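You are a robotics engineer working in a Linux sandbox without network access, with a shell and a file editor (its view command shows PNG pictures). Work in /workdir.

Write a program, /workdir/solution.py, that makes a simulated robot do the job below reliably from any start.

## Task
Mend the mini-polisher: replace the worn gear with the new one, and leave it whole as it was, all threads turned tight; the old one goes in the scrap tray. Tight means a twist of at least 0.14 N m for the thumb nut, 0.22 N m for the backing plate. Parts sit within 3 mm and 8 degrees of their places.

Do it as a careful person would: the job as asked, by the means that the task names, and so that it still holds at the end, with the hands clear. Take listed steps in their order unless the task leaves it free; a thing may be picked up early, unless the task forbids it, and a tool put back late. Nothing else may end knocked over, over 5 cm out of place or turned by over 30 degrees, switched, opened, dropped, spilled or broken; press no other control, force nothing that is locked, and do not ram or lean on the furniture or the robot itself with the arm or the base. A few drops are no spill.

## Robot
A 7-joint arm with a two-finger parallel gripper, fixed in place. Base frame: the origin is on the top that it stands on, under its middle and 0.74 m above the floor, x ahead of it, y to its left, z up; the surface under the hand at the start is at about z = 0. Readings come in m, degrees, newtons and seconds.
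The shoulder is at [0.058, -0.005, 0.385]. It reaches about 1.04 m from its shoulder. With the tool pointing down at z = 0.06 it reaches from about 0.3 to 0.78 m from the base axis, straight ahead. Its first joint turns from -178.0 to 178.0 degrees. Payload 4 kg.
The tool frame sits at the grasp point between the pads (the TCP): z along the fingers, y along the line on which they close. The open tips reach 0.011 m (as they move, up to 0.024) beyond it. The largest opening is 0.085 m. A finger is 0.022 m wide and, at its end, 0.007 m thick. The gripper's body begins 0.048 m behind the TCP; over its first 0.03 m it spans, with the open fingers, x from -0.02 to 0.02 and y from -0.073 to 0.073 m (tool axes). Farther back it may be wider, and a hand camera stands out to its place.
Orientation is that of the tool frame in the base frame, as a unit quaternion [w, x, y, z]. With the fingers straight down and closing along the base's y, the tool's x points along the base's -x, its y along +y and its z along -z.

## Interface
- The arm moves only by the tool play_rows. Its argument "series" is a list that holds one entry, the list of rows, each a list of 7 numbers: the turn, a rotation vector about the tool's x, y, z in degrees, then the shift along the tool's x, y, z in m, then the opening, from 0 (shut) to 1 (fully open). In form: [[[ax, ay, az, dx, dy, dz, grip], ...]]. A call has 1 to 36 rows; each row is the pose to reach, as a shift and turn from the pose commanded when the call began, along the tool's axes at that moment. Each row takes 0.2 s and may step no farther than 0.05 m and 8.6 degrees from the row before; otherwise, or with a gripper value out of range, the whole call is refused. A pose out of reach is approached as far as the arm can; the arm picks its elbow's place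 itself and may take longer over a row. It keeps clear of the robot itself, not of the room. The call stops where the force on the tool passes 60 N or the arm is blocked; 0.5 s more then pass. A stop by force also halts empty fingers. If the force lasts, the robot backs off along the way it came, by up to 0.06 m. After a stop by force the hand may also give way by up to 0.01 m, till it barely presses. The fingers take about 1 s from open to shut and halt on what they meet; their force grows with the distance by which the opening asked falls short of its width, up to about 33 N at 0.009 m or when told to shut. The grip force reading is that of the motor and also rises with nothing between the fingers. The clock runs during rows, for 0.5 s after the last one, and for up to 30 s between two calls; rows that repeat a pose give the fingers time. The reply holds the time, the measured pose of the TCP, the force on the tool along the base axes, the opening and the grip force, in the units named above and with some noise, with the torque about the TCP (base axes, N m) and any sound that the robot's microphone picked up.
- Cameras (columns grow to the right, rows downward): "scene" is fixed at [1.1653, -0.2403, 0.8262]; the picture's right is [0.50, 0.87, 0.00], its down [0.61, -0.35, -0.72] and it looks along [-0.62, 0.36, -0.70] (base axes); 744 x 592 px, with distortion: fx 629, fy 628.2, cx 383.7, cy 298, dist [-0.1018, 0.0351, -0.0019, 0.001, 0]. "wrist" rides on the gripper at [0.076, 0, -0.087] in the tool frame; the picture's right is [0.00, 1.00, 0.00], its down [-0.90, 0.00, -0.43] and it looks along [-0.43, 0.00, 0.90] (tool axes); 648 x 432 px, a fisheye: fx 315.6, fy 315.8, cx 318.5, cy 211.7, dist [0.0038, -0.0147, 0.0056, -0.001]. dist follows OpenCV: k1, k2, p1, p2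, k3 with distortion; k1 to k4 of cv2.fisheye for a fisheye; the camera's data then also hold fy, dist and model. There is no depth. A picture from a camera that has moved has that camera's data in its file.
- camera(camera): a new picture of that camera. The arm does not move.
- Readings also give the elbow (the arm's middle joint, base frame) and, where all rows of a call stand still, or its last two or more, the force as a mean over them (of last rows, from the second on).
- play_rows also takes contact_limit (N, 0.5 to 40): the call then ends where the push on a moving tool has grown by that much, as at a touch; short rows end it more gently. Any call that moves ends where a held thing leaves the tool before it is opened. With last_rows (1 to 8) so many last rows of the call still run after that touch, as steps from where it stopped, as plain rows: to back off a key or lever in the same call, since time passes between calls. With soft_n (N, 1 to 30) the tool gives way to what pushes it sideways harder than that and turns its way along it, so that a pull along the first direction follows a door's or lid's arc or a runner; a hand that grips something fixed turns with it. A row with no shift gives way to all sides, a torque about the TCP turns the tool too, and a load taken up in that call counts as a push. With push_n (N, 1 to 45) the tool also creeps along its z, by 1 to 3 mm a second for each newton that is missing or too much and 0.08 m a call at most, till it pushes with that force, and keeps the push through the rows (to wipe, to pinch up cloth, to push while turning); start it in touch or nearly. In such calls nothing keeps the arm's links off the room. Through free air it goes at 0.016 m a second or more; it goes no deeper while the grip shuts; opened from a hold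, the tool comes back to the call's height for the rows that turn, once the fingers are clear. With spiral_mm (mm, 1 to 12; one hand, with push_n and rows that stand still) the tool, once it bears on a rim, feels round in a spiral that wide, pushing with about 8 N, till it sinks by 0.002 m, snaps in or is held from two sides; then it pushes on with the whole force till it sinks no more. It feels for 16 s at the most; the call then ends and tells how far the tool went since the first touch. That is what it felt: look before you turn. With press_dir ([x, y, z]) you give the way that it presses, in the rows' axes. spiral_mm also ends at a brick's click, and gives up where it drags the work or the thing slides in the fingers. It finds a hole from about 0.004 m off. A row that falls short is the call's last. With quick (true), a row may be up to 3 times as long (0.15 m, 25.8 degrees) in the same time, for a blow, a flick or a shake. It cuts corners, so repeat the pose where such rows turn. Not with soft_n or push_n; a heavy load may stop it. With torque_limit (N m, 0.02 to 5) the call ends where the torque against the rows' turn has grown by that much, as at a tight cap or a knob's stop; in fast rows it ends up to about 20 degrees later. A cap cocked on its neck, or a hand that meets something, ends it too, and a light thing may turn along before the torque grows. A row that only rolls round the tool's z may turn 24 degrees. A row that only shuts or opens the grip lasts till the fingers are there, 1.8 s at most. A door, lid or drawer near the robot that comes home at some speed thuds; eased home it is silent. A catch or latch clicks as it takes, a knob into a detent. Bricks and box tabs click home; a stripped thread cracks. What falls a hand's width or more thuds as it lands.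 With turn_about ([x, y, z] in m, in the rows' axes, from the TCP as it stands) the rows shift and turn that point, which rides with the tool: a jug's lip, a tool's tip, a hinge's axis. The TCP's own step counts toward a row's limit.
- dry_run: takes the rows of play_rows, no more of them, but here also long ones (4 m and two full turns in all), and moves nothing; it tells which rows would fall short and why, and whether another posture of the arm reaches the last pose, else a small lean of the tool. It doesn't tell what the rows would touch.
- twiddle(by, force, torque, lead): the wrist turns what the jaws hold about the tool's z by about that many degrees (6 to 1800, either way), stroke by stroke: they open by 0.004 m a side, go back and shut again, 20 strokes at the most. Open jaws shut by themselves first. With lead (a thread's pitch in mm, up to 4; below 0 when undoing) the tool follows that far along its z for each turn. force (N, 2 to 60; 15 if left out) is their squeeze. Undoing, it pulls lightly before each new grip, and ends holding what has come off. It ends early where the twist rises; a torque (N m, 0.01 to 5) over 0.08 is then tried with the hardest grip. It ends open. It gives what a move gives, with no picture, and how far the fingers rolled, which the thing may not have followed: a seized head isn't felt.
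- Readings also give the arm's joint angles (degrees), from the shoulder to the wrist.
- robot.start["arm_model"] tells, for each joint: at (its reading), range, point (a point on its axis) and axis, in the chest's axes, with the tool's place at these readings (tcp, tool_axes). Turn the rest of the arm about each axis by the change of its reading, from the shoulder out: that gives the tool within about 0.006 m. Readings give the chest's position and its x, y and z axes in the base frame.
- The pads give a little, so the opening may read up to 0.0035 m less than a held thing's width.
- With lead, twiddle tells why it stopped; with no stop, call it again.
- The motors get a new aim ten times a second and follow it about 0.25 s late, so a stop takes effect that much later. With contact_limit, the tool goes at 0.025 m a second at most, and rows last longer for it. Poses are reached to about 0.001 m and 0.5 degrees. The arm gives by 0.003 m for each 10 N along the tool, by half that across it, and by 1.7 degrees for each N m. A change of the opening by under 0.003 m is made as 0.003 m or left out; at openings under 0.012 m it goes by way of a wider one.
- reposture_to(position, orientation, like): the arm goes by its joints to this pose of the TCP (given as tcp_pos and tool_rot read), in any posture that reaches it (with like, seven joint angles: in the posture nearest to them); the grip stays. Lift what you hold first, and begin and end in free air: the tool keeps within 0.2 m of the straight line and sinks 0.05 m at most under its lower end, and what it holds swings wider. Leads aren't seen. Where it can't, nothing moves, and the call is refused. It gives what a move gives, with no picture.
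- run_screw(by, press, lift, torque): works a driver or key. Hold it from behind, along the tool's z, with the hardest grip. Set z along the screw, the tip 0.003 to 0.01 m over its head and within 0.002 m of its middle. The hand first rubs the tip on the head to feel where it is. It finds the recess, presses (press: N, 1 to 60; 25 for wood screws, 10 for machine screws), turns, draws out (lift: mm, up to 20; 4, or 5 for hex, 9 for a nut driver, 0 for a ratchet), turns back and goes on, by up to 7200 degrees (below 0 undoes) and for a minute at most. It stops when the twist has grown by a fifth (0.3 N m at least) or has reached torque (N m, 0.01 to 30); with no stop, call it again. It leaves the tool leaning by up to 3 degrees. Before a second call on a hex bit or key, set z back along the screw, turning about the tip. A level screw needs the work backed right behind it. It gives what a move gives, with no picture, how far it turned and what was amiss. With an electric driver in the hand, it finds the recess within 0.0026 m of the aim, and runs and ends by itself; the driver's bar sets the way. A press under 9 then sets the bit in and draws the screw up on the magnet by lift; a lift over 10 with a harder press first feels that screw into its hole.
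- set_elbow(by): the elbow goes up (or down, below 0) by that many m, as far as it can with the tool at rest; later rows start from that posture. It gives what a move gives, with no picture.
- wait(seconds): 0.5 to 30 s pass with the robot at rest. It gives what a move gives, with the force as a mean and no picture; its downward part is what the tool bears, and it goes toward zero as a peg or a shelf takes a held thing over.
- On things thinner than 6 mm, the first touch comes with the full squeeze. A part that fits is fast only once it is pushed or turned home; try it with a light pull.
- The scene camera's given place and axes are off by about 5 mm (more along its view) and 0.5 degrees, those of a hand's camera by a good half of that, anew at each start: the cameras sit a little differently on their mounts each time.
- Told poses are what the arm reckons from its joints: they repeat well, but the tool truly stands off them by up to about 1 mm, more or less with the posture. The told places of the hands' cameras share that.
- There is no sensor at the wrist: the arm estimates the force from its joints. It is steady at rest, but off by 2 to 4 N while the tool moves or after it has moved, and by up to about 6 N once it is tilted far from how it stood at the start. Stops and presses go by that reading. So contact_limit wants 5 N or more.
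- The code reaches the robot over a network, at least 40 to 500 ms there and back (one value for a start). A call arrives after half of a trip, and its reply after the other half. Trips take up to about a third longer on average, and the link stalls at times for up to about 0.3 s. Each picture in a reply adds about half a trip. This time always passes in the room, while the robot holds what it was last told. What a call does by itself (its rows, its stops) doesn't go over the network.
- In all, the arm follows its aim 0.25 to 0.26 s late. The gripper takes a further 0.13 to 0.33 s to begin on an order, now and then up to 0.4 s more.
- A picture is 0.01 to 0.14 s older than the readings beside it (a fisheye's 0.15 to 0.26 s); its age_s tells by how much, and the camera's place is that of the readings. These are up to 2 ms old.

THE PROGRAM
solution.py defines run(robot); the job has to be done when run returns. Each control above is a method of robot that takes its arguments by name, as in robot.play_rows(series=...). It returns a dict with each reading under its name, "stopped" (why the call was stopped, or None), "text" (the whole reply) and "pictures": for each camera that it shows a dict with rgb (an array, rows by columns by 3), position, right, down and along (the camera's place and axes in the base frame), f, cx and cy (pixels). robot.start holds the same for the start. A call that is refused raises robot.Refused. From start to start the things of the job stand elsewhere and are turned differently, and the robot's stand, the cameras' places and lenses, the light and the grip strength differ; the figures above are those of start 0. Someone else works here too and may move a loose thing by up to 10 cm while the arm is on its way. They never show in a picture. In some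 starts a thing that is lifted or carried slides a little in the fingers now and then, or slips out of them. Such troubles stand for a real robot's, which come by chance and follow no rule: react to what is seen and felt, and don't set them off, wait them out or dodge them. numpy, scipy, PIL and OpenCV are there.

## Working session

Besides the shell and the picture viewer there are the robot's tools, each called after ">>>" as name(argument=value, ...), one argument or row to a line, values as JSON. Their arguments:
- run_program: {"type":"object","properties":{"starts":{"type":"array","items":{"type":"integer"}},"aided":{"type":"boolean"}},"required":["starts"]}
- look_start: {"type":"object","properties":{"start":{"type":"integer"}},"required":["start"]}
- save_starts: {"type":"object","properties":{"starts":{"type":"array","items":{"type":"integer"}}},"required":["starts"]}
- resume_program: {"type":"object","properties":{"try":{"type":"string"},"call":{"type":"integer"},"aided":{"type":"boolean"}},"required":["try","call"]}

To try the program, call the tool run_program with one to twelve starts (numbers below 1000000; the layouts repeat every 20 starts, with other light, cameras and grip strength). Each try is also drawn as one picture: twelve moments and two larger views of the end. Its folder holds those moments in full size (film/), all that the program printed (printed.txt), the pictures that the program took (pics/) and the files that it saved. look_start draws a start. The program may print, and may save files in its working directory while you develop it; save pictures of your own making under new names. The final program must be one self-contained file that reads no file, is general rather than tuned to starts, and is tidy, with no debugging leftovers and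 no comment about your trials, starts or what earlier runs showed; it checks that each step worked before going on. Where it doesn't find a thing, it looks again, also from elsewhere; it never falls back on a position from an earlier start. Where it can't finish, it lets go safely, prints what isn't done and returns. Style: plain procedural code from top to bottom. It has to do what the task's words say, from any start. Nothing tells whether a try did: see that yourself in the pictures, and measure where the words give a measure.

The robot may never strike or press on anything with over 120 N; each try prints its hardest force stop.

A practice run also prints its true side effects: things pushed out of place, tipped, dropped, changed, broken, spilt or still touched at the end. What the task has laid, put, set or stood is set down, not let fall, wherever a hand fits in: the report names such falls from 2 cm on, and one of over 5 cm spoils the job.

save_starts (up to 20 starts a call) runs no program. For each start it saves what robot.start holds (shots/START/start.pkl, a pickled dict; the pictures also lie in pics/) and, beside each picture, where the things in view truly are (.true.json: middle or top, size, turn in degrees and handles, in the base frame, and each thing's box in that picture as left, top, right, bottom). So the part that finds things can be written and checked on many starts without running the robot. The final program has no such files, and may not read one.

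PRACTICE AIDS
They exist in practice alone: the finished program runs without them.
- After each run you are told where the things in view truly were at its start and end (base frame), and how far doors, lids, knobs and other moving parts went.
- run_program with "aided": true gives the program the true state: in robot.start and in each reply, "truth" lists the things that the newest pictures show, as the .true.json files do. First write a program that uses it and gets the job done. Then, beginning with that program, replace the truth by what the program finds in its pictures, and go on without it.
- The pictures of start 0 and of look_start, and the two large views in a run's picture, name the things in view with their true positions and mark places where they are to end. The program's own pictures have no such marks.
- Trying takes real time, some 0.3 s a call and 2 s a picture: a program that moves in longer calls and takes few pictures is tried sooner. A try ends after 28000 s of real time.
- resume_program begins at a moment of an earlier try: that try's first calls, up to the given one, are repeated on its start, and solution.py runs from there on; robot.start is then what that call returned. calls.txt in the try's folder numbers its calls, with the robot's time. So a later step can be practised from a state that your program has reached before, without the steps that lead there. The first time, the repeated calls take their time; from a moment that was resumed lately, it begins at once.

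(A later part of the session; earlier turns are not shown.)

>>> run_program(
  starts=[300,301,302,303,304,305,306,307,308,309,310,311],
  aided=false,
)

```text
start 300: the program ran to its end; ended at 1561 s after 735 calls; force stops 0; side effects: none; picture: runs/050_start300/film.png
truly, at the start (base frame, m): new gear middle [0.314, 0.261, 0.011], turned 82.0 degrees; gear cover middle [0.49, 0.14, 0.087], turned 0.0 degrees; grease seal middle [0.49, 0.14, 0.103], turned 0.0 degrees; dust collar middle [0.49, 0.14, 0.113], turned 0.0 degrees; foam pad middle [0.49, 0.14, 0.154], turned 0.0 degrees; thumb nut middle [0.49, 0.094, 0.096], turned 0.0 degrees; thumb nut middle [0.49, 0.186, 0.096], turned 0.0 degrees; backing plate middle [0.49, 0.14, 0.13], turned 0.0 degrees; scrap tray top [0.855, 0.21, 0.004], turned 0.0 degrees; tape roll middle [-0.02, 0.51, 0.012], turned -17.0 degrees
truly, at the end (base frame, m): gear cover middle [0.49, 0.14, 0.087], turned 0.0 degrees; grease seal middle [0.491, 0.14, 0.103], turned 2.0 degrees; dust collar middle [0.49, 0.14, 0.113], turned 90.0 degrees; foam pad middle [0.489, 0.141, 0.153], turned -1.0 degrees; thumb nut middle [0.49, 0.094, 0.096], turned 79.0 degrees; thumb nut middle [0.49, 0.186, 0.096], turned -14.0 degrees; backing plate middle [0.49, 0.14, 0.13], turned 122.0 degrees; worn gear middle [0.837, 0.207, 0.015], turned 13.0 degrees; scrap tray top [0.855, 0.21, 0.004], turned 0.0 degrees; leaflet middle [0.586, 0.409, 0.133], turned 2.0 degrees
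The new gear is in, the polisher is whole and tight, and the worn gear is in the scrap tray.

start 301: the program ran to its end; ended at 1297 s after 673 calls; force stops 0; side effects: none; picture: runs/050_start301/film.png
truly, at the start (base frame, m): new gear middle [0.584, 0.441, 0.011], turned -116.0 degrees; gear cover middle [0.39, 0.24, 0.087], turned 0.0 degrees; grease seal middle [0.39, 0.24, 0.103], turned 0.0 degrees; dust collar middle [0.39, 0.24, 0.113], turned 0.0 degrees; foam pad middle [0.39, 0.24, 0.154], turned 0.0 degrees; thumb nut middle [0.39, 0.194, 0.096], turned 0.0 degrees; thumb nut middle [0.39, 0.286, 0.096], turned 0.0 degrees; backing plate middle [0.39, 0.24, 0.13], turned 0.0 degrees; scrap tray top [0.755, 0.31, 0.004], turned 0.0 degrees
truly, at the end (base frame, m): gear cover middle [0.39, 0.241, 0.087], turned 0.0 degrees; grease seal middle [0.389, 0.24, 0.103], turned 90.0 degrees; dust collar middle [0.39, 0.24, 0.113], turned 0.0 degrees; foam pad middle [0.389, 0.24, 0.153], turned -14.0 degrees; thumb nut middle [0.39, 0.194, 0.096], turned -34.0 degrees; thumb nut middle [0.39, 0.286, 0.096], turned -81.0 degrees; backing plate middle [0.39, 0.24, 0.13], turned 140.0 degrees; worn gear middle [0.739, 0.307, 0.015], turned 24.0 degrees; scrap tray top [0.755, 0.31, 0.004], turned 0.0 degrees; leaflet middle [0.292, 0.538, 0.133], turned 13.0 degrees
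The new gear is in, the polisher is whole and tight, and the worn gear is in the scrap tray.

start 302: the program ran to its end; ended at 1378 s after 781 calls; force stops 0; side effects: none; picture: runs/050_start302/film.png
truly, at the start (base frame, m): new gear middle [0.361, 0.396, 0.011], turned -33.0 degrees; gear cover middle [0.39, 0.29, 0.087], turned 0.0 degrees; grease seal middle [0.39, 0.29, 0.103], turned 0.0 degrees; dust collar middle [0.39, 0.29, 0.113], turned 0.0 degrees; foam pad middle [0.39, 0.29, 0.154], turned 0.0 degrees; thumb nut middle [0.39, 0.244, 0.096], turned 0.0 degrees; thumb nut middle [0.39, 0.336, 0.096], turned 0.0 degrees; backing plate middle [0.39, 0.29, 0.13], turned 0.0 degrees; scrap tray top [0.755, 0.36, 0.004], turned 0.0 degrees
truly, at the end (base frame, m): gear cover middle [0.39, 0.29, 0.087], turned 0.0 degrees; grease seal middle [0.39, 0.29, 0.103], turned 74.0 degrees; dust collar middle [0.39, 0.29, 0.113], turned 0.0 degrees; foam pad middle [0.389, 0.29, 0.153], turned -14.0 degrees; thumb nut middle [0.39, 0.244, 0.096], turned -160.0 degrees; thumb nut middle [0.39, 0.336, 0.096], turned -108.0 degrees; backing plate middle [0.39, 0.29, 0.13], turned 160.0 degrees; worn gear middle [0.738, 0.355, 0.015], turned 27.0 degrees; scrap tray top [0.755, 0.36, 0.004], turned 0.0 degrees; leaflet middle [0.374, 0.561, 0.133], turned 4.0 degrees
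The new gear is in, the polisher is whole and tight, and the worn gear is in the scrap tray.

start 303: the program ran to its end; ended at 1268 s after 647 calls; force stops 0; side effects: none; picture: runs/050_start303/film.png
truly, at the start (base frame, m): new gear middle [0.309, -0.028, 0.011], turned -80.0 degrees; gear cover middle [0.49, 0.19, 0.087], turned 0.0 degrees; grease seal middle [0.49, 0.19, 0.103], turned 0.0 degrees; dust collar middle [0.49, 0.19, 0.113], turned 0.0 degrees; foam pad middle [0.49, 0.19, 0.154], turned 0.0 degrees; thumb nut middle [0.49, 0.144, 0.096], turned 0.0 degrees; thumb nut middle [0.49, 0.236, 0.096], turned 0.0 degrees; backing plate middle [0.49, 0.19, 0.13], turned 0.0 degrees; scrap tray top [0.855, 0.26, 0.004], turned 0.0 degrees
truly, at the end (base frame, m): gear cover middle [0.49, 0.189, 0.087], turned 0.0 degrees; grease seal middle [0.49, 0.191, 0.103], turned 90.0 degrees; dust collar middle [0.491, 0.19, 0.113], turned -90.0 degrees; foam pad middle [0.49, 0.19, 0.153], turned 0.0 degrees; thumb nut middle [0.49, 0.144, 0.096], turned -95.0 degrees; thumb nut middle [0.49, 0.236, 0.096], turned 164.0 degrees; backing plate middle [0.49, 0.19, 0.13], turned 144.0 degrees; worn gear middle [0.834, 0.255, 0.015], turned 18.0 degrees; scrap tray top [0.855, 0.26, 0.004], turned 0.0 degrees; leaflet middle [0.487, 0.485, 0.133], turned 3.0 degrees
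The new gear is in, the polisher is whole and tight, and the worn gear is in the scrap tray.

start 304: the program ran to its end; ended at 1430 s after 654 calls; force stops 0; side effects: none; picture: runs/050_start304/film.png
truly, at the start (base frame, m): new gear middle [0.389, -0.019, 0.011], turned -38.0 degrees; gear cover middle [0.49, 0.09, 0.087], turned 0.0 degrees; grease seal middle [0.49, 0.09, 0.103], turned 0.0 degrees; dust collar middle [0.49, 0.09, 0.113], turned 0.0 degrees; foam pad middle [0.49, 0.09, 0.154], turned 0.0 degrees; thumb nut middle [0.49, 0.044, 0.096], turned 0.0 degrees; thumb nut middle [0.49, 0.136, 0.096], turned 0.0 degrees; backing plate middle [0.49, 0.09, 0.13], turned 0.0 degrees; scrap tray top [0.855, 0.16, 0.004], turned 0.0 degrees; leaflet middle [0.493, 0.351, 0.133], turned 0.0 degrees
truly, at the end (base frame, m): gear cover middle [0.49, 0.09, 0.087], turned -1.0 degrees; grease seal middle [0.491, 0.09, 0.103], turned 1.0 degrees; dust collar middle [0.49, 0.09, 0.113], turned 1.0 degrees; foam pad middle [0.489, 0.089, 0.153], turned 90.0 degrees; thumb nut middle [0.49, 0.044, 0.096], turned -125.0 degrees; thumb nut middle [0.49, 0.136, 0.096], turned -114.0 degrees; backing plate middle [0.49, 0.09, 0.13], turned 118.0 degrees; worn gear middle [0.835, 0.156, 0.015], turned 12.0 degrees; scrap tray top [0.855, 0.16, 0.004], turned 0.0 degrees; leaflet middle [0.493, 0.351, 0.133], turned 0.0 degrees
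The new gear is in, the polisher is whole and tight, and the worn gear is in the scrap tray.

start 305: the program ran to its end; ended at 1179 s after 643 calls; force stops 0; side effects: none; picture: runs/050_start305/film.png
truly, at the start (base frame, m): new gear middle [0.076, -0.263, 0.011], turned -5.0 degrees; gear cover middle [0.19, -0.49, 0.087], turned -90.0 degrees; grease seal middle [0.19, -0.49, 0.103], turned -90.0 degrees; dust collar middle [0.19, -0.49, 0.113], turned -90.0 degrees; foam pad middle [0.19, -0.49, 0.154], turned -90.0 degrees; thumb nut middle [0.144, -0.49, 0.096], turned -90.0 degrees; thumb nut middle [0.236, -0.49, 0.096], turned -90.0 degrees; backing plate middle [0.19, -0.49, 0.13], turned -90.0 degrees; scrap tray top [0.26, -0.855, 0.004], turned -90.0 degrees
truly, at the end (base frame, m): gear cover middle [0.19, -0.49, 0.087], turned -90.0 degrees; grease seal middle [0.19, -0.491, 0.103], turned -90.0 degrees; dust collar middle [0.19, -0.491, 0.113], turned -180.0 degrees; foam pad middle [0.19, -0.49, 0.153], turned -90.0 degrees; thumb nut middle [0.144, -0.49, 0.096], turned 111.0 degrees; thumb nut middle [0.236, -0.49, 0.096], turned 176.0 degrees; backing plate middle [0.19, -0.49, 0.13], turned 18.0 degrees; worn gear middle [0.258, -0.835, 0.015], turned -77.0 degrees; scrap tray top [0.26, -0.855, 0.004], turned -90.0 degrees; leaflet middle [0.454, -0.415, 0.133], turned -96.0 degrees
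The new gear is in, the polisher is whole and tight, and the worn gear is in the scrap tray.

start 306: the program ran to its end; ended at 1160 s after 658 calls; force stops 0; side effects: none; picture: runs/050_start306/film.png
truly, at the start (base frame, m): new gear middle [0.138, -0.244, 0.011], turned -85.0 degrees; gear cover middle [0.14, -0.44, 0.087], turned -90.0 degrees; grease seal middle [0.14, -0.44, 0.103], turned -90.0 degrees; dust collar middle [0.14, -0.44, 0.113], turned -90.0 degrees; foam pad middle [0.14, -0.44, 0.154], turned -90.0 degrees; thumb nut middle [0.094, -0.44, 0.096], turned -90.0 degrees; thumb nut middle [0.186, -0.44, 0.096], turned -90.0 degrees; backing plate middle [0.14, -0.44, 0.13], turned -90.0 degrees; scrap tray top [0.21, -0.805, 0.004], turned -90.0 degrees; leaflet middle [0.387, -0.469, 0.133], turned -93.0 degrees
truly, at the end (base frame, m): gear cover middle [0.14, -0.44, 0.087], turned -90.0 degrees; grease seal middle [0.14, -0.441, 0.103], turned 0.0 degrees; dust collar middle [0.14, -0.44, 0.113], turned -45.0 degrees; foam pad middle [0.14, -0.44, 0.153], turned -90.0 degrees; thumb nut middle [0.094, -0.44, 0.096], turned 134.0 degrees; thumb nut middle [0.186, -0.44, 0.096], turned 149.0 degrees; backing plate middle [0.14, -0.44, 0.13], turned 34.0 degrees; worn gear middle [0.207, -0.788, 0.015], turned -79.0 degrees; scrap tray top [0.21, -0.805, 0.004], turned -90.0 degrees; leaflet middle [0.387, -0.469, 0.133], turned -93.0 degrees
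The new gear is in, the polisher is whole and tight, and the worn gear is in the scrap tray.

start 307: the program ran to its end; ended at 1367 s after 678 calls; force stops 0; side effects: none; picture: runs/050_start307/film.png
truly, at the start (base frame, m): new gear middle [0.398, 0.061, 0.011], turned 160.0 degrees; gear cover middle [0.39, 0.19, 0.087], turned 0.0 degrees; grease seal middle [0.39, 0.19, 0.103], turned 0.0 degrees; dust collar middle [0.39, 0.19, 0.113], turned 0.0 degrees; foam pad middle [0.39, 0.19, 0.154], turned 0.0 degrees; thumb nut middle [0.39, 0.144, 0.096], turned 0.0 degrees; thumb nut middle [0.39, 0.236, 0.096], turned 0.0 degrees; backing plate middle [0.39, 0.19, 0.13], turned 0.0 degrees; scrap tray top [0.755, 0.26, 0.004], turned 0.0 degrees; leaflet middle [0.444, 0.437, 0.133], turned 20.0 degrees
truly, at the end (base frame, m): gear cover middle [0.39, 0.19, 0.087], turned 0.0 degrees; grease seal middle [0.391, 0.19, 0.103], turned 90.0 degrees; dust collar middle [0.39, 0.19, 0.113], turned 0.0 degrees; foam pad middle [0.391, 0.19, 0.153], turned 0.0 degrees; thumb nut middle [0.39, 0.144, 0.096], turned -103.0 degrees; thumb nut middle [0.39, 0.236, 0.096], turned -84.0 degrees; backing plate middle [0.39, 0.19, 0.13], turned 136.0 degrees; worn gear middle [0.74, 0.256, 0.015], turned 20.0 degrees; scrap tray top [0.755, 0.26, 0.004], turned 0.0 degrees; leaflet middle [0.444, 0.437, 0.133], turned 20.0 degrees
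The new gear is in, the polisher is whole and tight, and the worn gear is in the scrap tray.

start 308: the program ran to its end; ended at 1433 s after 669 calls; force stops 0; side effects: none; picture: runs/050_start308/film.png
truly, at the start (base frame, m): new gear middle [0.313, 0.447, 0.011], turned 143.0 degrees; gear cover middle [0.34, 0.29, 0.087], turned 0.0 degrees; grease seal middle [0.34, 0.29, 0.103], turned 0.0 degrees; dust collar middle [0.34, 0.29, 0.113], turned 0.0 degrees; foam pad middle [0.34, 0.29, 0.154], turned 0.0 degrees; thumb nut middle [0.34, 0.244, 0.096], turned 0.0 degrees; thumb nut middle [0.34, 0.336, 0.096], turned 0.0 degrees; backing plate middle [0.34, 0.29, 0.13], turned 0.0 degrees; scrap tray top [0.705, 0.36, 0.004], turned 0.0 degrees; leaflet middle [0.353, 0.615, 0.133], turned 1.0 degrees
truly, at the end (base frame, m): gear cover middle [0.34, 0.29, 0.087], turned 0.0 degrees; grease seal middle [0.34, 0.29, 0.103], turned 46.0 degrees; dust collar middle [0.34, 0.29, 0.113], turned 0.0 degrees; foam pad middle [0.339, 0.29, 0.153], turned 76.0 degrees; thumb nut middle [0.34, 0.244, 0.096], turned -105.0 degrees; thumb nut middle [0.34, 0.336, 0.096], turned -62.0 degrees; backing plate middle [0.34, 0.29, 0.13], turned 147.0 degrees; worn gear middle [0.69, 0.357, 0.015], turned 29.0 degrees; scrap tray top [0.705, 0.36, 0.004], turned 0.0 degrees; leaflet middle [0.353, 0.615, 0.133], turned 1.0 degrees
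The new gear is in, the polisher is whole and tight, and the worn gear is in the scrap tray.

start 309: the program ran to its end; ended at 1203 s after 673 calls; force stops 0; side effects: none; picture: runs/050_start309/film.png
truly, at the start (base frame, m): new gear middle [0.176, 0.254, 0.011], turned 81.0 degrees; gear cover middle [0.39, 0.19, 0.087], turned 0.0 degrees; grease seal middle [0.39, 0.19, 0.103], turned 0.0 degrees; dust collar middle [0.39, 0.19, 0.113], turned 0.0 degrees; foam pad middle [0.39, 0.19, 0.154], turned 0.0 degrees; thumb nut middle [0.39, 0.144, 0.096], turned 0.0 degrees; thumb nut middle [0.39, 0.236, 0.096], turned 0.0 degrees; backing plate middle [0.39, 0.19, 0.13], turned 0.0 degrees; scrap tray top [0.755, 0.26, 0.004], turned 0.0 degrees
truly, at the end (base frame, m): gear cover middle [0.39, 0.191, 0.087], turned 0.0 degrees; grease seal middle [0.391, 0.19, 0.103], turned -14.0 degrees; dust collar middle [0.39, 0.19, 0.113], turned 21.0 degrees; foam pad middle [0.391, 0.189, 0.153], turned -13.0 degrees; thumb nut middle [0.39, 0.144, 0.096], turned -29.0 degrees; thumb nut middle [0.39, 0.236, 0.096], turned -116.0 degrees; backing plate middle [0.39, 0.19, 0.13], turned 148.0 degrees; worn gear middle [0.74, 0.256, 0.015], turned 20.0 degrees; scrap tray top [0.755, 0.26, 0.004], turned 0.0 degrees; leaflet middle [0.496, 0.522, 0.133], turned -7.0 degrees
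The new gear is in, the polisher is whole and tight, and the worn gear is in the scrap tray.

start 310: the program ran to its end; ended at 1424 s after 669 calls; force stops 0; side effects: none; picture: runs/050_start310/film.png
truly, at the start (base frame, m): new gear middle [0.222, 0.203, 0.011], turned -88.0 degrees; gear cover middle [0.44, 0.19, 0.087], turned 0.0 degrees; grease seal middle [0.44, 0.19, 0.103], turned 0.0 degrees; dust collar middle [0.44, 0.19, 0.113], turned 0.0 degrees; foam pad middle [0.44, 0.19, 0.154], turned 0.0 degrees; thumb nut middle [0.44, 0.144, 0.096], turned 0.0 degrees; thumb nut middle [0.44, 0.236, 0.096], turned 0.0 degrees; backing plate middle [0.44, 0.19, 0.13], turned 0.0 degrees; scrap tray top [0.805, 0.26, 0.004], turned 0.0 degrees
truly, at the end (base frame, m): gear cover middle [0.44, 0.19, 0.087], turned 0.0 degrees; grease seal middle [0.441, 0.19, 0.103], turned 105.0 degrees; dust collar middle [0.44, 0.191, 0.113], turned -8.0 degrees; foam pad middle [0.44, 0.189, 0.153], turned 0.0 degrees; thumb nut middle [0.44, 0.144, 0.096], turned -115.0 degrees; thumb nut middle [0.44, 0.236, 0.096], turned -107.0 degrees; backing plate middle [0.44, 0.19, 0.13], turned 138.0 degrees; worn gear middle [0.788, 0.256, 0.015], turned 19.0 degrees; scrap tray top [0.805, 0.26, 0.004], turned 0.0 degrees; leaflet middle [0.371, 0.473, 0.133], turned 17.0 degrees
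The new gear is in, the polisher is whole and tight, and the worn gear is in the scrap tray.

start 311: the program ran to its end; ended at 1357 s after 658 calls; force stops 0; side effects: none; picture: runs/050_start311/film.png
truly, at the start (base frame, m): new gear middle [0.24, 0.234, 0.011], turned 156.0 degrees; gear cover middle [0.44, 0.29, 0.087], turned 0.0 degrees; grease seal middle [0.44, 0.29, 0.103], turned 0.0 degrees; dust collar middle [0.44, 0.29, 0.113], turned 0.0 degrees; foam pad middle [0.44, 0.29, 0.154], turned 0.0 degrees; thumb nut middle [0.44, 0.244, 0.096], turned 0.0 degrees; thumb nut middle [0.44, 0.336, 0.096], turned 0.0 degrees; backing plate middle [0.44, 0.29, 0.13], turned 0.0 degrees; scrap tray top [0.805, 0.36, 0.004], turned 0.0 degrees; leaflet middle [0.425, 0.583, 0.133], turned -13.0 degrees
truly, at the end (base frame, m): gear cover middle [0.44, 0.291, 0.087], turned 0.0 degrees; grease seal middle [0.441, 0.29, 0.103], turned -15.0 degrees; dust collar middle [0.44, 0.29, 0.113], turned 0.0 degrees; foam pad middle [0.439, 0.291, 0.153], turned 0.0 degrees; thumb nut middle [0.44, 0.244, 0.096], turned -124.0 degrees; thumb nut middle [0.44, 0.336, 0.096], turned -111.0 degrees; backing plate middle [0.44, 0.29, 0.13], turned 131.0 degrees; worn gear middle [0.787, 0.353, 0.015], turned 26.0 degrees; scrap tray top [0.805, 0.36, 0.004], turned 0.0 degrees; leaflet middle [0.425, 0.583, 0.133], turned -13.0 degrees
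The new gear is in, the polisher is whole and tight, and the worn gear is in the scrap tray.
```

View /workdir/runs/050_start302/film.png

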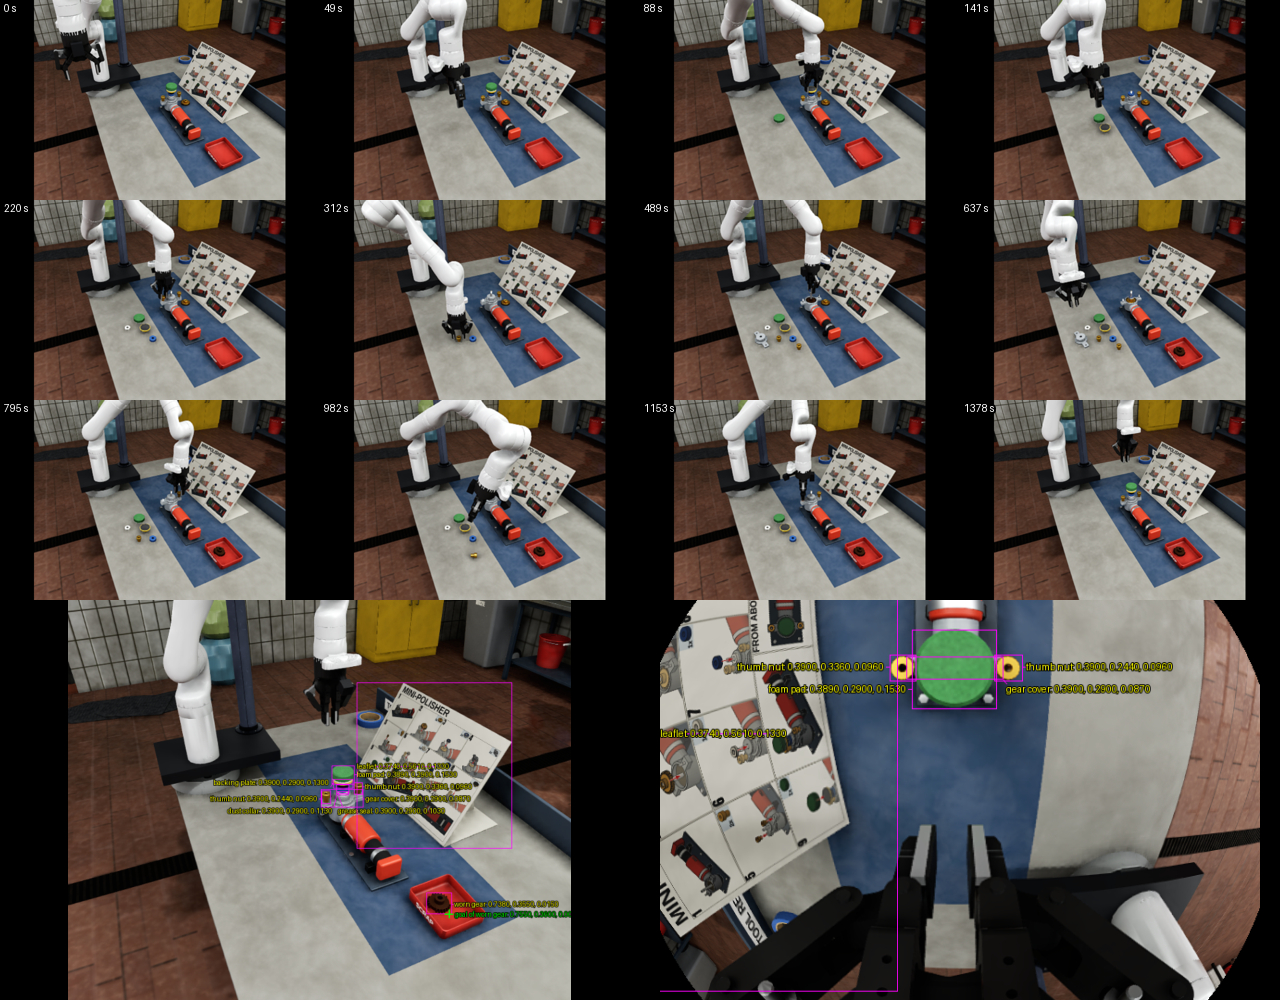

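```bash
cd /workdir; ls runs/050_start302; for r in runs/050_*; do echo $r $(awk '{print $4}' $r/calls.txt | sort | uniq -c | tr '\n' ' '); done; sed -n 100,104p runs/050_start302/calls.txt
```

```text
calls.txt
film
film.png
pics
printed.txt
solution.py
runs/050_start300 66 camera 11 dry_run 581 play_rows 1 reposture_to 10 twiddle 66 wait
runs/050_start301 59 camera 10 dry_run 540 play_rows 5 twiddle 59 wait
runs/050_start302 76 camera 16 dry_run 603 play_rows 2 reposture_to 8 twiddle 76 wait
runs/050_start303 55 camera 9 dry_run 525 play_rows 3 twiddle 55 wait
runs/050_start304 56 camera 9 dry_run 528 play_rows 5 twiddle 56 wait
runs/050_start305 55 camera 9 dry_run 521 play_rows 3 twiddle 55 wait
runs/050_start306 60 camera 10 dry_run 525 play_rows 3 twiddle 60 wait
runs/050_start307 56 camera 9 dry_run 548 play_rows 9 twiddle 56 wait
runs/050_start308 56 camera 9 dry_run 539 play_rows 9 twiddle 56 wait
runs/050_start309 58 camera 10 dry_run 538 play_rows 9 twiddle 58 wait
runs/050_start310 56 camera 9 dry_run 543 play_rows 5 twiddle 56 wait
runs/050_start311 56 camera 9 dry_run 531 play_rows 6 twiddle 56 wait
100 170.9 s play_rows
101 174.0 s play_rows
102 174.8 s play_rows
103 176.1 s play_rows
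104 177.5 s play_rows
```

>>> run_program(
  starts=[312,313,314,315,316,317,318,319,320,321,322,323],
  aided=false,
)

```text
start 312: the program ran to its end; ended at 1232 s after 646 calls; force stops 0; side effects: none; picture: runs/051_start312/film.png
truly, at the start (base frame, m): new gear middle [0.166, 0.214, 0.011], turned -168.0 degrees; gear cover middle [0.39, 0.29, 0.087], turned 0.0 degrees; grease seal middle [0.39, 0.29, 0.103], turned 0.0 degrees; dust collar middle [0.39, 0.29, 0.113], turned 0.0 degrees; foam pad middle [0.39, 0.29, 0.154], turned 0.0 degrees; thumb nut middle [0.39, 0.244, 0.096], turned 0.0 degrees; thumb nut middle [0.39, 0.336, 0.096], turned 0.0 degrees; backing plate middle [0.39, 0.29, 0.13], turned 0.0 degrees; scrap tray top [0.755, 0.36, 0.004], turned 0.0 degrees
truly, at the end (base frame, m): gear cover middle [0.39, 0.291, 0.087], turned 0.0 degrees; grease seal middle [0.391, 0.29, 0.103], turned 90.0 degrees; dust collar middle [0.39, 0.29, 0.113], turned 0.0 degrees; foam pad middle [0.389, 0.29, 0.153], turned 0.0 degrees; thumb nut middle [0.39, 0.244, 0.096], turned -102.0 degrees; thumb nut middle [0.39, 0.336, 0.096], turned -66.0 degrees; backing plate middle [0.39, 0.29, 0.13], turned 157.0 degrees; worn gear middle [0.738, 0.355, 0.015], turned 27.0 degrees; scrap tray top [0.755, 0.36, 0.004], turned 0.0 degrees; leaflet middle [0.395, 0.584, 0.133], turned 10.0 degrees
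The new gear is in, the polisher is whole and tight, and the worn gear is in the scrap tray.

start 313: the program ran to its end; ended at 1500 s after 872 calls; force stops 0; side effects: none; picture: runs/051_start313/film.png
truly, at the start (base frame, m): new gear middle [0.271, 0.323, 0.011], turned -87.0 degrees; gear cover middle [0.39, 0.29, 0.087], turned 0.0 degrees; grease seal middle [0.39, 0.29, 0.103], turned 0.0 degrees; dust collar middle [0.39, 0.29, 0.113], turned 0.0 degrees; foam pad middle [0.39, 0.29, 0.154], turned 0.0 degrees; thumb nut middle [0.39, 0.244, 0.096], turned 0.0 degrees; thumb nut middle [0.39, 0.336, 0.096], turned 0.0 degrees; backing plate middle [0.39, 0.29, 0.13], turned 0.0 degrees; scrap tray top [0.755, 0.36, 0.004], turned 0.0 degrees
truly, at the end (base frame, m): gear cover middle [0.39, 0.29, 0.087], turned 0.0 degrees; grease seal middle [0.39, 0.29, 0.103], turned -14.0 degrees; dust collar middle [0.39, 0.29, 0.113], turned 16.0 degrees; foam pad middle [0.39, 0.291, 0.153], turned -11.0 degrees; thumb nut middle [0.39, 0.244, 0.096], turned -113.0 degrees; thumb nut middle [0.39, 0.336, 0.096], turned -110.0 degrees; backing plate middle [0.39, 0.29, 0.13], turned 135.0 degrees; worn gear middle [0.737, 0.355, 0.015], turned 28.0 degrees; scrap tray top [0.755, 0.36, 0.004], turned 0.0 degrees; leaflet middle [0.274, 0.548, 0.133], turned -10.0 degrees
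The new gear is in, the polisher is whole and tight, and the worn gear is in the scrap tray.

start 314: the program ran to its end; ended at 1230 s after 641 calls; force stops 0; side effects: none; picture: runs/051_start314/film.png
truly, at the start (base frame, m): new gear middle [0.309, 0.096, 0.011], turned -69.0 degrees; gear cover middle [0.445, -0.035, 0.087], turned -45.0 degrees; grease seal middle [0.445, -0.035, 0.103], turned -45.0 degrees; dust collar middle [0.445, -0.035, 0.113], turned -45.0 degrees; foam pad middle [0.445, -0.035, 0.154], turned -45.0 degrees; thumb nut middle [0.413, -0.068, 0.096], turned -45.0 degrees; thumb nut middle [0.478, -0.003, 0.096], turned -45.0 degrees; backing plate middle [0.445, -0.035, 0.13], turned -45.0 degrees; scrap tray top [0.753, -0.244, 0.004], turned -45.0 degrees
truly, at the end (base frame, m): gear cover middle [0.445, -0.036, 0.087], turned -45.0 degrees; grease seal middle [0.446, -0.036, 0.103], turned -29.0 degrees; dust collar middle [0.446, -0.036, 0.113], turned -45.0 degrees; foam pad middle [0.445, -0.035, 0.153], turned 14.0 degrees; thumb nut middle [0.413, -0.068, 0.096], turned 168.0 degrees; thumb nut middle [0.478, -0.003, 0.096], turned -166.0 degrees; backing plate middle [0.445, -0.035, 0.13], turned 54.0 degrees; worn gear middle [0.741, -0.235, 0.015], turned -19.0 degrees; scrap tray top [0.753, -0.244, 0.004], turned -45.0 degrees; leaflet middle [0.581, 0.15, 0.133], turned -29.0 degrees
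The new gear is in, the polisher is whole and tight, and the worn gear is in the scrap tray.

start 315: the program ran to its end; ended at 63 s after 46 calls; force stops 0; side effects: none; picture: runs/051_start315/film.png
truly, at the start (base frame, m): new gear middle [0.228, 0.338, 0.011], turned -126.0 degrees; gear cover middle [0.49, 0.29, 0.087], turned 0.0 degrees; grease seal middle [0.49, 0.29, 0.103], turned 0.0 degrees; dust collar middle [0.49, 0.29, 0.113], turned 0.0 degrees; foam pad middle [0.49, 0.29, 0.154], turned 0.0 degrees; thumb nut middle [0.49, 0.244, 0.096], turned 0.0 degrees; thumb nut middle [0.49, 0.336, 0.096], turned 0.0 degrees; backing plate middle [0.49, 0.29, 0.13], turned 0.0 degrees; scrap tray top [0.855, 0.36, 0.004], turned 0.0 degrees
truly, at the end (base frame, m): new gear middle [0.228, 0.338, 0.011], turned -126.0 degrees; gear cover middle [0.49, 0.29, 0.087], turned 0.0 degrees; grease seal middle [0.49, 0.29, 0.103], turned 0.0 degrees; dust collar middle [0.49, 0.29, 0.113], turned 0.0 degrees; foam pad middle [0.49, 0.29, 0.154], turned 0.0 degrees; thumb nut middle [0.49, 0.244, 0.096], turned 0.0 degrees; thumb nut middle [0.49, 0.336, 0.096], turned 0.0 degrees; backing plate middle [0.49, 0.29, 0.13], turned 0.0 degrees; scrap tray top [0.855, 0.36, 0.004], turned 0.0 degrees; leaflet middle [0.514, 0.524, 0.133], turned -17.0 degrees
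Stopped: the scrap tray is nowhere to be seen. Not done: find the polisher, the new gear and the scrap tray; take off the foam pad; take off the backing plate; take off the dust collar; take off the grease seal; take off the right thumb nut; take off the left thumb nut; take off the gear cover; take off the ball bearing; take off the worn gear; fit the new gear; fit the ball bearing; fit the gear cover; fit the left thumb nut; fit the right thumb nut; fit the grease seal; fit the dust collar; fit the backing plate; fit the foam pad

start 316: the program ran to its end; ended at 1277 s after 771 calls; force stops 0; side effects: none; picture: runs/051_start316/film.png
truly, at the start (base frame, m): new gear middle [0.197, 0.201, 0.011], turned -85.0 degrees; gear cover middle [0.44, 0.09, 0.087], turned 0.0 degrees; grease seal middle [0.44, 0.09, 0.103], turned 0.0 degrees; dust collar middle [0.44, 0.09, 0.113], turned 0.0 degrees; foam pad middle [0.44, 0.09, 0.154], turned 0.0 degrees; thumb nut middle [0.44, 0.044, 0.096], turned 0.0 degrees; thumb nut middle [0.44, 0.136, 0.096], turned 0.0 degrees; backing plate middle [0.44, 0.09, 0.13], turned 0.0 degrees; scrap tray top [0.805, 0.16, 0.004], turned 0.0 degrees
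truly, at the end (base frame, m): gear cover middle [0.44, 0.09, 0.087], turned 0.0 degrees; dust collar middle [0.439, 0.09, 0.113], turned 0.0 degrees; foam pad middle [0.439, 0.09, 0.153], turned 0.0 degrees; thumb nut middle [0.44, 0.044, 0.096], turned -136.0 degrees; thumb nut middle [0.44, 0.136, 0.096], turned -127.0 degrees; backing plate middle [0.44, 0.09, 0.13], turned 137.0 degrees; worn gear middle [0.788, 0.159, 0.015], turned 12.0 degrees; scrap tray top [0.805, 0.16, 0.004], turned 0.0 degrees; leaflet middle [0.46, 0.339, 0.133], turned 7.0 degrees
The new gear is in, the polisher is whole and tight, and the worn gear is in the scrap tray.

start 317: the program ran to its end; ended at 1216 s after 661 calls; force stops 0; side effects: none; picture: runs/051_start317/film.png
truly, at the start (base frame, m): new gear middle [0.267, -0.28, 0.011], turned -60.0 degrees; gear cover middle [0.41, -0.212, 0.087], turned -45.0 degrees; grease seal middle [0.41, -0.212, 0.103], turned -45.0 degrees; dust collar middle [0.41, -0.212, 0.113], turned -45.0 degrees; foam pad middle [0.41, -0.212, 0.154], turned -45.0 degrees; thumb nut middle [0.378, -0.245, 0.096], turned -45.0 degrees; thumb nut middle [0.443, -0.18, 0.096], turned -45.0 degrees; backing plate middle [0.41, -0.212, 0.13], turned -45.0 degrees; scrap tray top [0.718, -0.421, 0.004], turned -45.0 degrees; leaflet middle [0.636, 0.023, 0.133], turned -47.0 degrees
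truly, at the end (base frame, m): gear cover middle [0.41, -0.213, 0.087], turned -45.0 degrees; grease seal middle [0.411, -0.213, 0.103], turned -44.0 degrees; dust collar middle [0.41, -0.213, 0.113], turned -60.0 degrees; foam pad middle [0.409, -0.212, 0.153], turned -59.0 degrees; thumb nut middle [0.378, -0.245, 0.096], turned 107.0 degrees; thumb nut middle [0.443, -0.18, 0.096], turned 103.0 degrees; backing plate middle [0.41, -0.212, 0.13], turned 81.0 degrees; worn gear middle [0.704, -0.411, 0.015], turned -33.0 degrees; scrap tray top [0.718, -0.421, 0.004], turned -45.0 degrees; leaflet middle [0.636, 0.023, 0.133], turned -47.0 degrees
The new gear is in, the polisher is whole and tight, and the worn gear is in the scrap tray.

start 318: the program ran to its end; ended at 718 s after 398 calls; force stops 0; side effects: mini nut0 on the floor; picture: runs/051_start318/film.png
truly, at the start (base frame, m): new gear middle [0.385, 0.25, 0.011], turned 40.0 degrees; gear cover middle [0.49, 0.24, 0.087], turned 0.0 degrees; grease seal middle [0.49, 0.24, 0.103], turned 0.0 degrees; dust collar middle [0.49, 0.24, 0.113], turned 0.0 degrees; foam pad middle [0.49, 0.24, 0.154], turned 0.0 degrees; thumb nut middle [0.49, 0.194, 0.096], turned 0.0 degrees; thumb nut middle [0.49, 0.286, 0.096], turned 0.0 degrees; backing plate middle [0.49, 0.24, 0.13], turned 0.0 degrees; scrap tray top [0.855, 0.31, 0.004], turned 0.0 degrees; leaflet middle [0.376, 0.533, 0.133], turned 3.0 degrees
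truly, at the end (base frame, m): new gear middle [0.385, 0.25, 0.011], turned 40.0 degrees; gear cover middle [0.49, 0.24, 0.087], turned 0.0 degrees; grease seal middle [0.336, 0.182, 0.004], turned 128.0 degrees; dust collar middle [0.4, 0.072, 0.006], turned 0.0 degrees; foam pad middle [0.49, 0.06, 0.011], turned 0.0 degrees; thumb nut middle [0.49, 0.286, 0.096], turned 0.0 degrees; backing plate middle [0.577, 0.061, 0.012], turned 91.0 degrees; scrap tray top [0.855, 0.31, 0.004], turned 0.0 degrees; leaflet middle [0.376, 0.533, 0.133], turned 3.0 degrees
Stopped: the right thumb nut is nowhere to be seen. Not done: take off the right thumb nut; take off the left thumb nut; take off the gear cover; take off the ball bearing; take off the worn gear; fit the new gear; fit the ball bearing; fit the gear cover; fit the left thumb nut; fit the right thumb nut; fit the grease seal; fit the dust collar; fit the backing plate; fit the foam pad

start 319: the program ran to its end; ended at 1295 s after 644 calls; force stops 0; side effects: none; picture: runs/051_start319/film.png
truly, at the start (base frame, m): new gear middle [0.284, 0.324, 0.011], turned -63.0 degrees; gear cover middle [0.39, 0.24, 0.087], turned 0.0 degrees; grease seal middle [0.39, 0.24, 0.103], turned 0.0 degrees; dust collar middle [0.39, 0.24, 0.113], turned 0.0 degrees; foam pad middle [0.39, 0.24, 0.154], turned 0.0 degrees; thumb nut middle [0.39, 0.194, 0.096], turned 0.0 degrees; thumb nut middle [0.39, 0.286, 0.096], turned 0.0 degrees; backing plate middle [0.39, 0.24, 0.13], turned 0.0 degrees; scrap tray top [0.755, 0.31, 0.004], turned 0.0 degrees; leaflet middle [0.281, 0.554, 0.133], turned 9.0 degrees
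truly, at the end (base frame, m): gear cover middle [0.39, 0.241, 0.087], turned 0.0 degrees; grease seal middle [0.39, 0.24, 0.103], turned 90.0 degrees; dust collar middle [0.39, 0.24, 0.113], turned 0.0 degrees; foam pad middle [0.39, 0.241, 0.153], turned 77.0 degrees; thumb nut middle [0.39, 0.194, 0.096], turned -112.0 degrees; thumb nut middle [0.39, 0.286, 0.096], turned -81.0 degrees; backing plate middle [0.39, 0.24, 0.13], turned 139.0 degrees; worn gear middle [0.739, 0.306, 0.015], turned 24.0 degrees; scrap tray top [0.755, 0.31, 0.004], turned 0.0 degrees; leaflet middle [0.281, 0.554, 0.133], turned 9.0 degrees
The new gear is in, the polisher is whole and tight, and the worn gear is in the scrap tray.

start 320: the program ran to its end; ended at 1397 s after 717 calls; force stops 0; side effects: none; picture: runs/051_start320/film.png
truly, at the start (base frame, m): new gear middle [0.313, 0.261, 0.011], turned 82.0 degrees; gear cover middle [0.49, 0.14, 0.087], turned 0.0 degrees; grease seal middle [0.49, 0.14, 0.103], turned 0.0 degrees; dust collar middle [0.49, 0.14, 0.113], turned 0.0 degrees; foam pad middle [0.49, 0.14, 0.154], turned 0.0 degrees; thumb nut middle [0.49, 0.094, 0.096], turned 0.0 degrees; thumb nut middle [0.49, 0.186, 0.096], turned 0.0 degrees; backing plate middle [0.49, 0.14, 0.13], turned 0.0 degrees; scrap tray top [0.855, 0.21, 0.004], turned 0.0 degrees
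truly, at the end (base frame, m): gear cover middle [0.49, 0.14, 0.087], turned 0.0 degrees; grease seal middle [0.491, 0.14, 0.103], turned 65.0 degrees; dust collar middle [0.491, 0.14, 0.113], turned -90.0 degrees; foam pad middle [0.489, 0.14, 0.153], turned 0.0 degrees; thumb nut middle [0.49, 0.094, 0.096], turned -71.0 degrees; thumb nut middle [0.49, 0.186, 0.096], turned -127.0 degrees; backing plate middle [0.49, 0.14, 0.13], turned 106.0 degrees; worn gear middle [0.838, 0.207, 0.015], turned 14.0 degrees; scrap tray top [0.855, 0.21, 0.004], turned 0.0 degrees; leaflet middle [0.586, 0.409, 0.133], turned 2.0 degrees
The new gear is in, the polisher is whole and tight, and the worn gear is in the scrap tray.

start 321: the program ran to its end; ended at 1358 s after 796 calls; force stops 0; side effects: none; picture: runs/051_start321/film.png
truly, at the start (base frame, m): new gear middle [0.584, 0.441, 0.011], turned -116.0 degrees; gear cover middle [0.39, 0.24, 0.087], turned 0.0 degrees; grease seal middle [0.39, 0.24, 0.103], turned 0.0 degrees; dust collar middle [0.39, 0.24, 0.113], turned 0.0 degrees; foam pad middle [0.39, 0.24, 0.154], turned 0.0 degrees; thumb nut middle [0.39, 0.194, 0.096], turned 0.0 degrees; thumb nut middle [0.39, 0.286, 0.096], turned 0.0 degrees; backing plate middle [0.39, 0.24, 0.13], turned 0.0 degrees; scrap tray top [0.755, 0.31, 0.004], turned 0.0 degrees
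truly, at the end (base frame, m): gear cover middle [0.39, 0.24, 0.087], turned 0.0 degrees; grease seal middle [0.39, 0.24, 0.103], turned -15.0 degrees; dust collar middle [0.39, 0.24, 0.113], turned -1.0 degrees; foam pad middle [0.389, 0.241, 0.153], turned -14.0 degrees; thumb nut middle [0.39, 0.194, 0.096], turned 9.0 degrees; thumb nut middle [0.39, 0.286, 0.096], turned 13.0 degrees; backing plate middle [0.39, 0.24, 0.13], turned 141.0 degrees; worn gear middle [0.739, 0.307, 0.015], turned 24.0 degrees; scrap tray top [0.755, 0.31, 0.004], turned 0.0 degrees; leaflet middle [0.292, 0.538, 0.133], turned 13.0 degrees
The new gear is in, the polisher is whole and tight, and the worn gear is in the scrap tray.

start 322: the program ran to its end; ended at 1334 s after 683 calls; force stops 0; side effects: none; picture: runs/051_start322/film.png
truly, at the start (base frame, m): new gear middle [0.361, 0.396, 0.011], turned -33.0 degrees; gear cover middle [0.39, 0.29, 0.087], turned 0.0 degrees; grease seal middle [0.39, 0.29, 0.103], turned 0.0 degrees; dust collar middle [0.39, 0.29, 0.113], turned 0.0 degrees; foam pad middle [0.39, 0.29, 0.154], turned 0.0 degrees; thumb nut middle [0.39, 0.244, 0.096], turned 0.0 degrees; thumb nut middle [0.39, 0.336, 0.096], turned 0.0 degrees; backing plate middle [0.39, 0.29, 0.13], turned 0.0 degrees; scrap tray top [0.755, 0.36, 0.004], turned 0.0 degrees; leaflet middle [0.375, 0.561, 0.133], turned 4.0 degrees
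truly, at the end (base frame, m): gear cover middle [0.39, 0.29, 0.087], turned 0.0 degrees; dust collar middle [0.391, 0.29, 0.113], turned 0.0 degrees; foam pad middle [0.389, 0.29, 0.153], turned -14.0 degrees; thumb nut middle [0.39, 0.244, 0.096], turned -57.0 degrees; thumb nut middle [0.39, 0.336, 0.096], turned -4.0 degrees; backing plate middle [0.39, 0.29, 0.13], turned -173.0 degrees; worn gear middle [0.739, 0.354, 0.015], turned 28.0 degrees; scrap tray top [0.755, 0.36, 0.004], turned 0.0 degrees; leaflet middle [0.375, 0.561, 0.133], turned 4.0 degrees
The new gear is in, the polisher is whole and tight, and the worn gear is in the scrap tray.

start 323: the program ran to its end; ended at 1210 s after 741 calls; force stops 0; side effects: mini seal on the floor; picture: runs/051_start323/film.png
truly, at the start (base frame, m): new gear middle [0.309, -0.028, 0.011], turned -80.0 degrees; gear cover middle [0.49, 0.19, 0.087], turned 0.0 degrees; grease seal middle [0.49, 0.19, 0.103], turned 0.0 degrees; dust collar middle [0.49, 0.19, 0.113], turned 0.0 degrees; foam pad middle [0.49, 0.19, 0.154], turned 0.0 degrees; thumb nut middle [0.49, 0.144, 0.096], turned 0.0 degrees; thumb nut middle [0.49, 0.236, 0.096], turned 0.0 degrees; backing plate middle [0.49, 0.19, 0.13], turned 0.0 degrees; scrap tray top [0.855, 0.26, 0.004], turned 0.0 degrees
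truly, at the end (base frame, m): gear cover middle [0.49, 0.19, 0.087], turned 0.0 degrees; dust collar middle [0.405, 0.02, 0.006], turned 0.0 degrees; foam pad middle [0.49, 0.008, 0.011], turned 0.0 degrees; thumb nut middle [0.49, 0.144, 0.096], turned -108.0 degrees; thumb nut middle [0.49, 0.236, 0.096], turned -48.0 degrees; backing plate middle [0.577, 0.01, 0.012], turned 91.0 degrees; worn gear middle [0.834, 0.256, 0.015], turned 18.0 degrees; scrap tray top [0.855, 0.26, 0.004], turned 0.0 degrees
Stopped: the grease seal is nowhere to be seen. Not done: fit the grease seal; fit the dust collar; fit the backing plate; fit the foam pad
```

```bash
cd /workdir; ls runs/051_start315/pics; python3 - <<'E'
import glob
from PIL import Image
fs=sorted(glob.glob('/workdir/runs/051_start315/pics/*.png'))[-5:]
im=Image.new('RGB',(1400,1030))
x=[(0,0),(750,0),(0,595),(650,595)]
for f,p in zip(fs[:4],x): im.paste(Image.open(f),p)
im.save('/tmp/a.png'); print(fs)
E
```

```text
000_scene.json
000_scene.png
000_wrist.json
000_wrist.png
005_wrist.json
005_wrist.png
008_wrist.json
008_wrist.png
013_wrist.json
013_wrist.png
018_wrist.json
018_wrist.png
023_wrist.json
023_wrist.png
029_wrist.json
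029_wrist.png
032_wrist.json
032_wrist.png
036_wrist.json
036_wrist.png
038_scene.json
038_scene.png
043_wrist.json
043_wrist.png
046_wrist.json
046_wrist.png
050_wrist.json
050_wrist.png
054_wrist.json
054_wrist.png
['/workdir/runs/051_start315/pics/038_scene.png', '/workdir/runs/051_start315/pics/043_wrist.png', '/workdir/runs/051_start315/pics/046_wrist.png', '/workdir/runs/051_start315/pics/050_wrist.png', '/workdir/runs/051_start315/pics/054_wrist.png']
```

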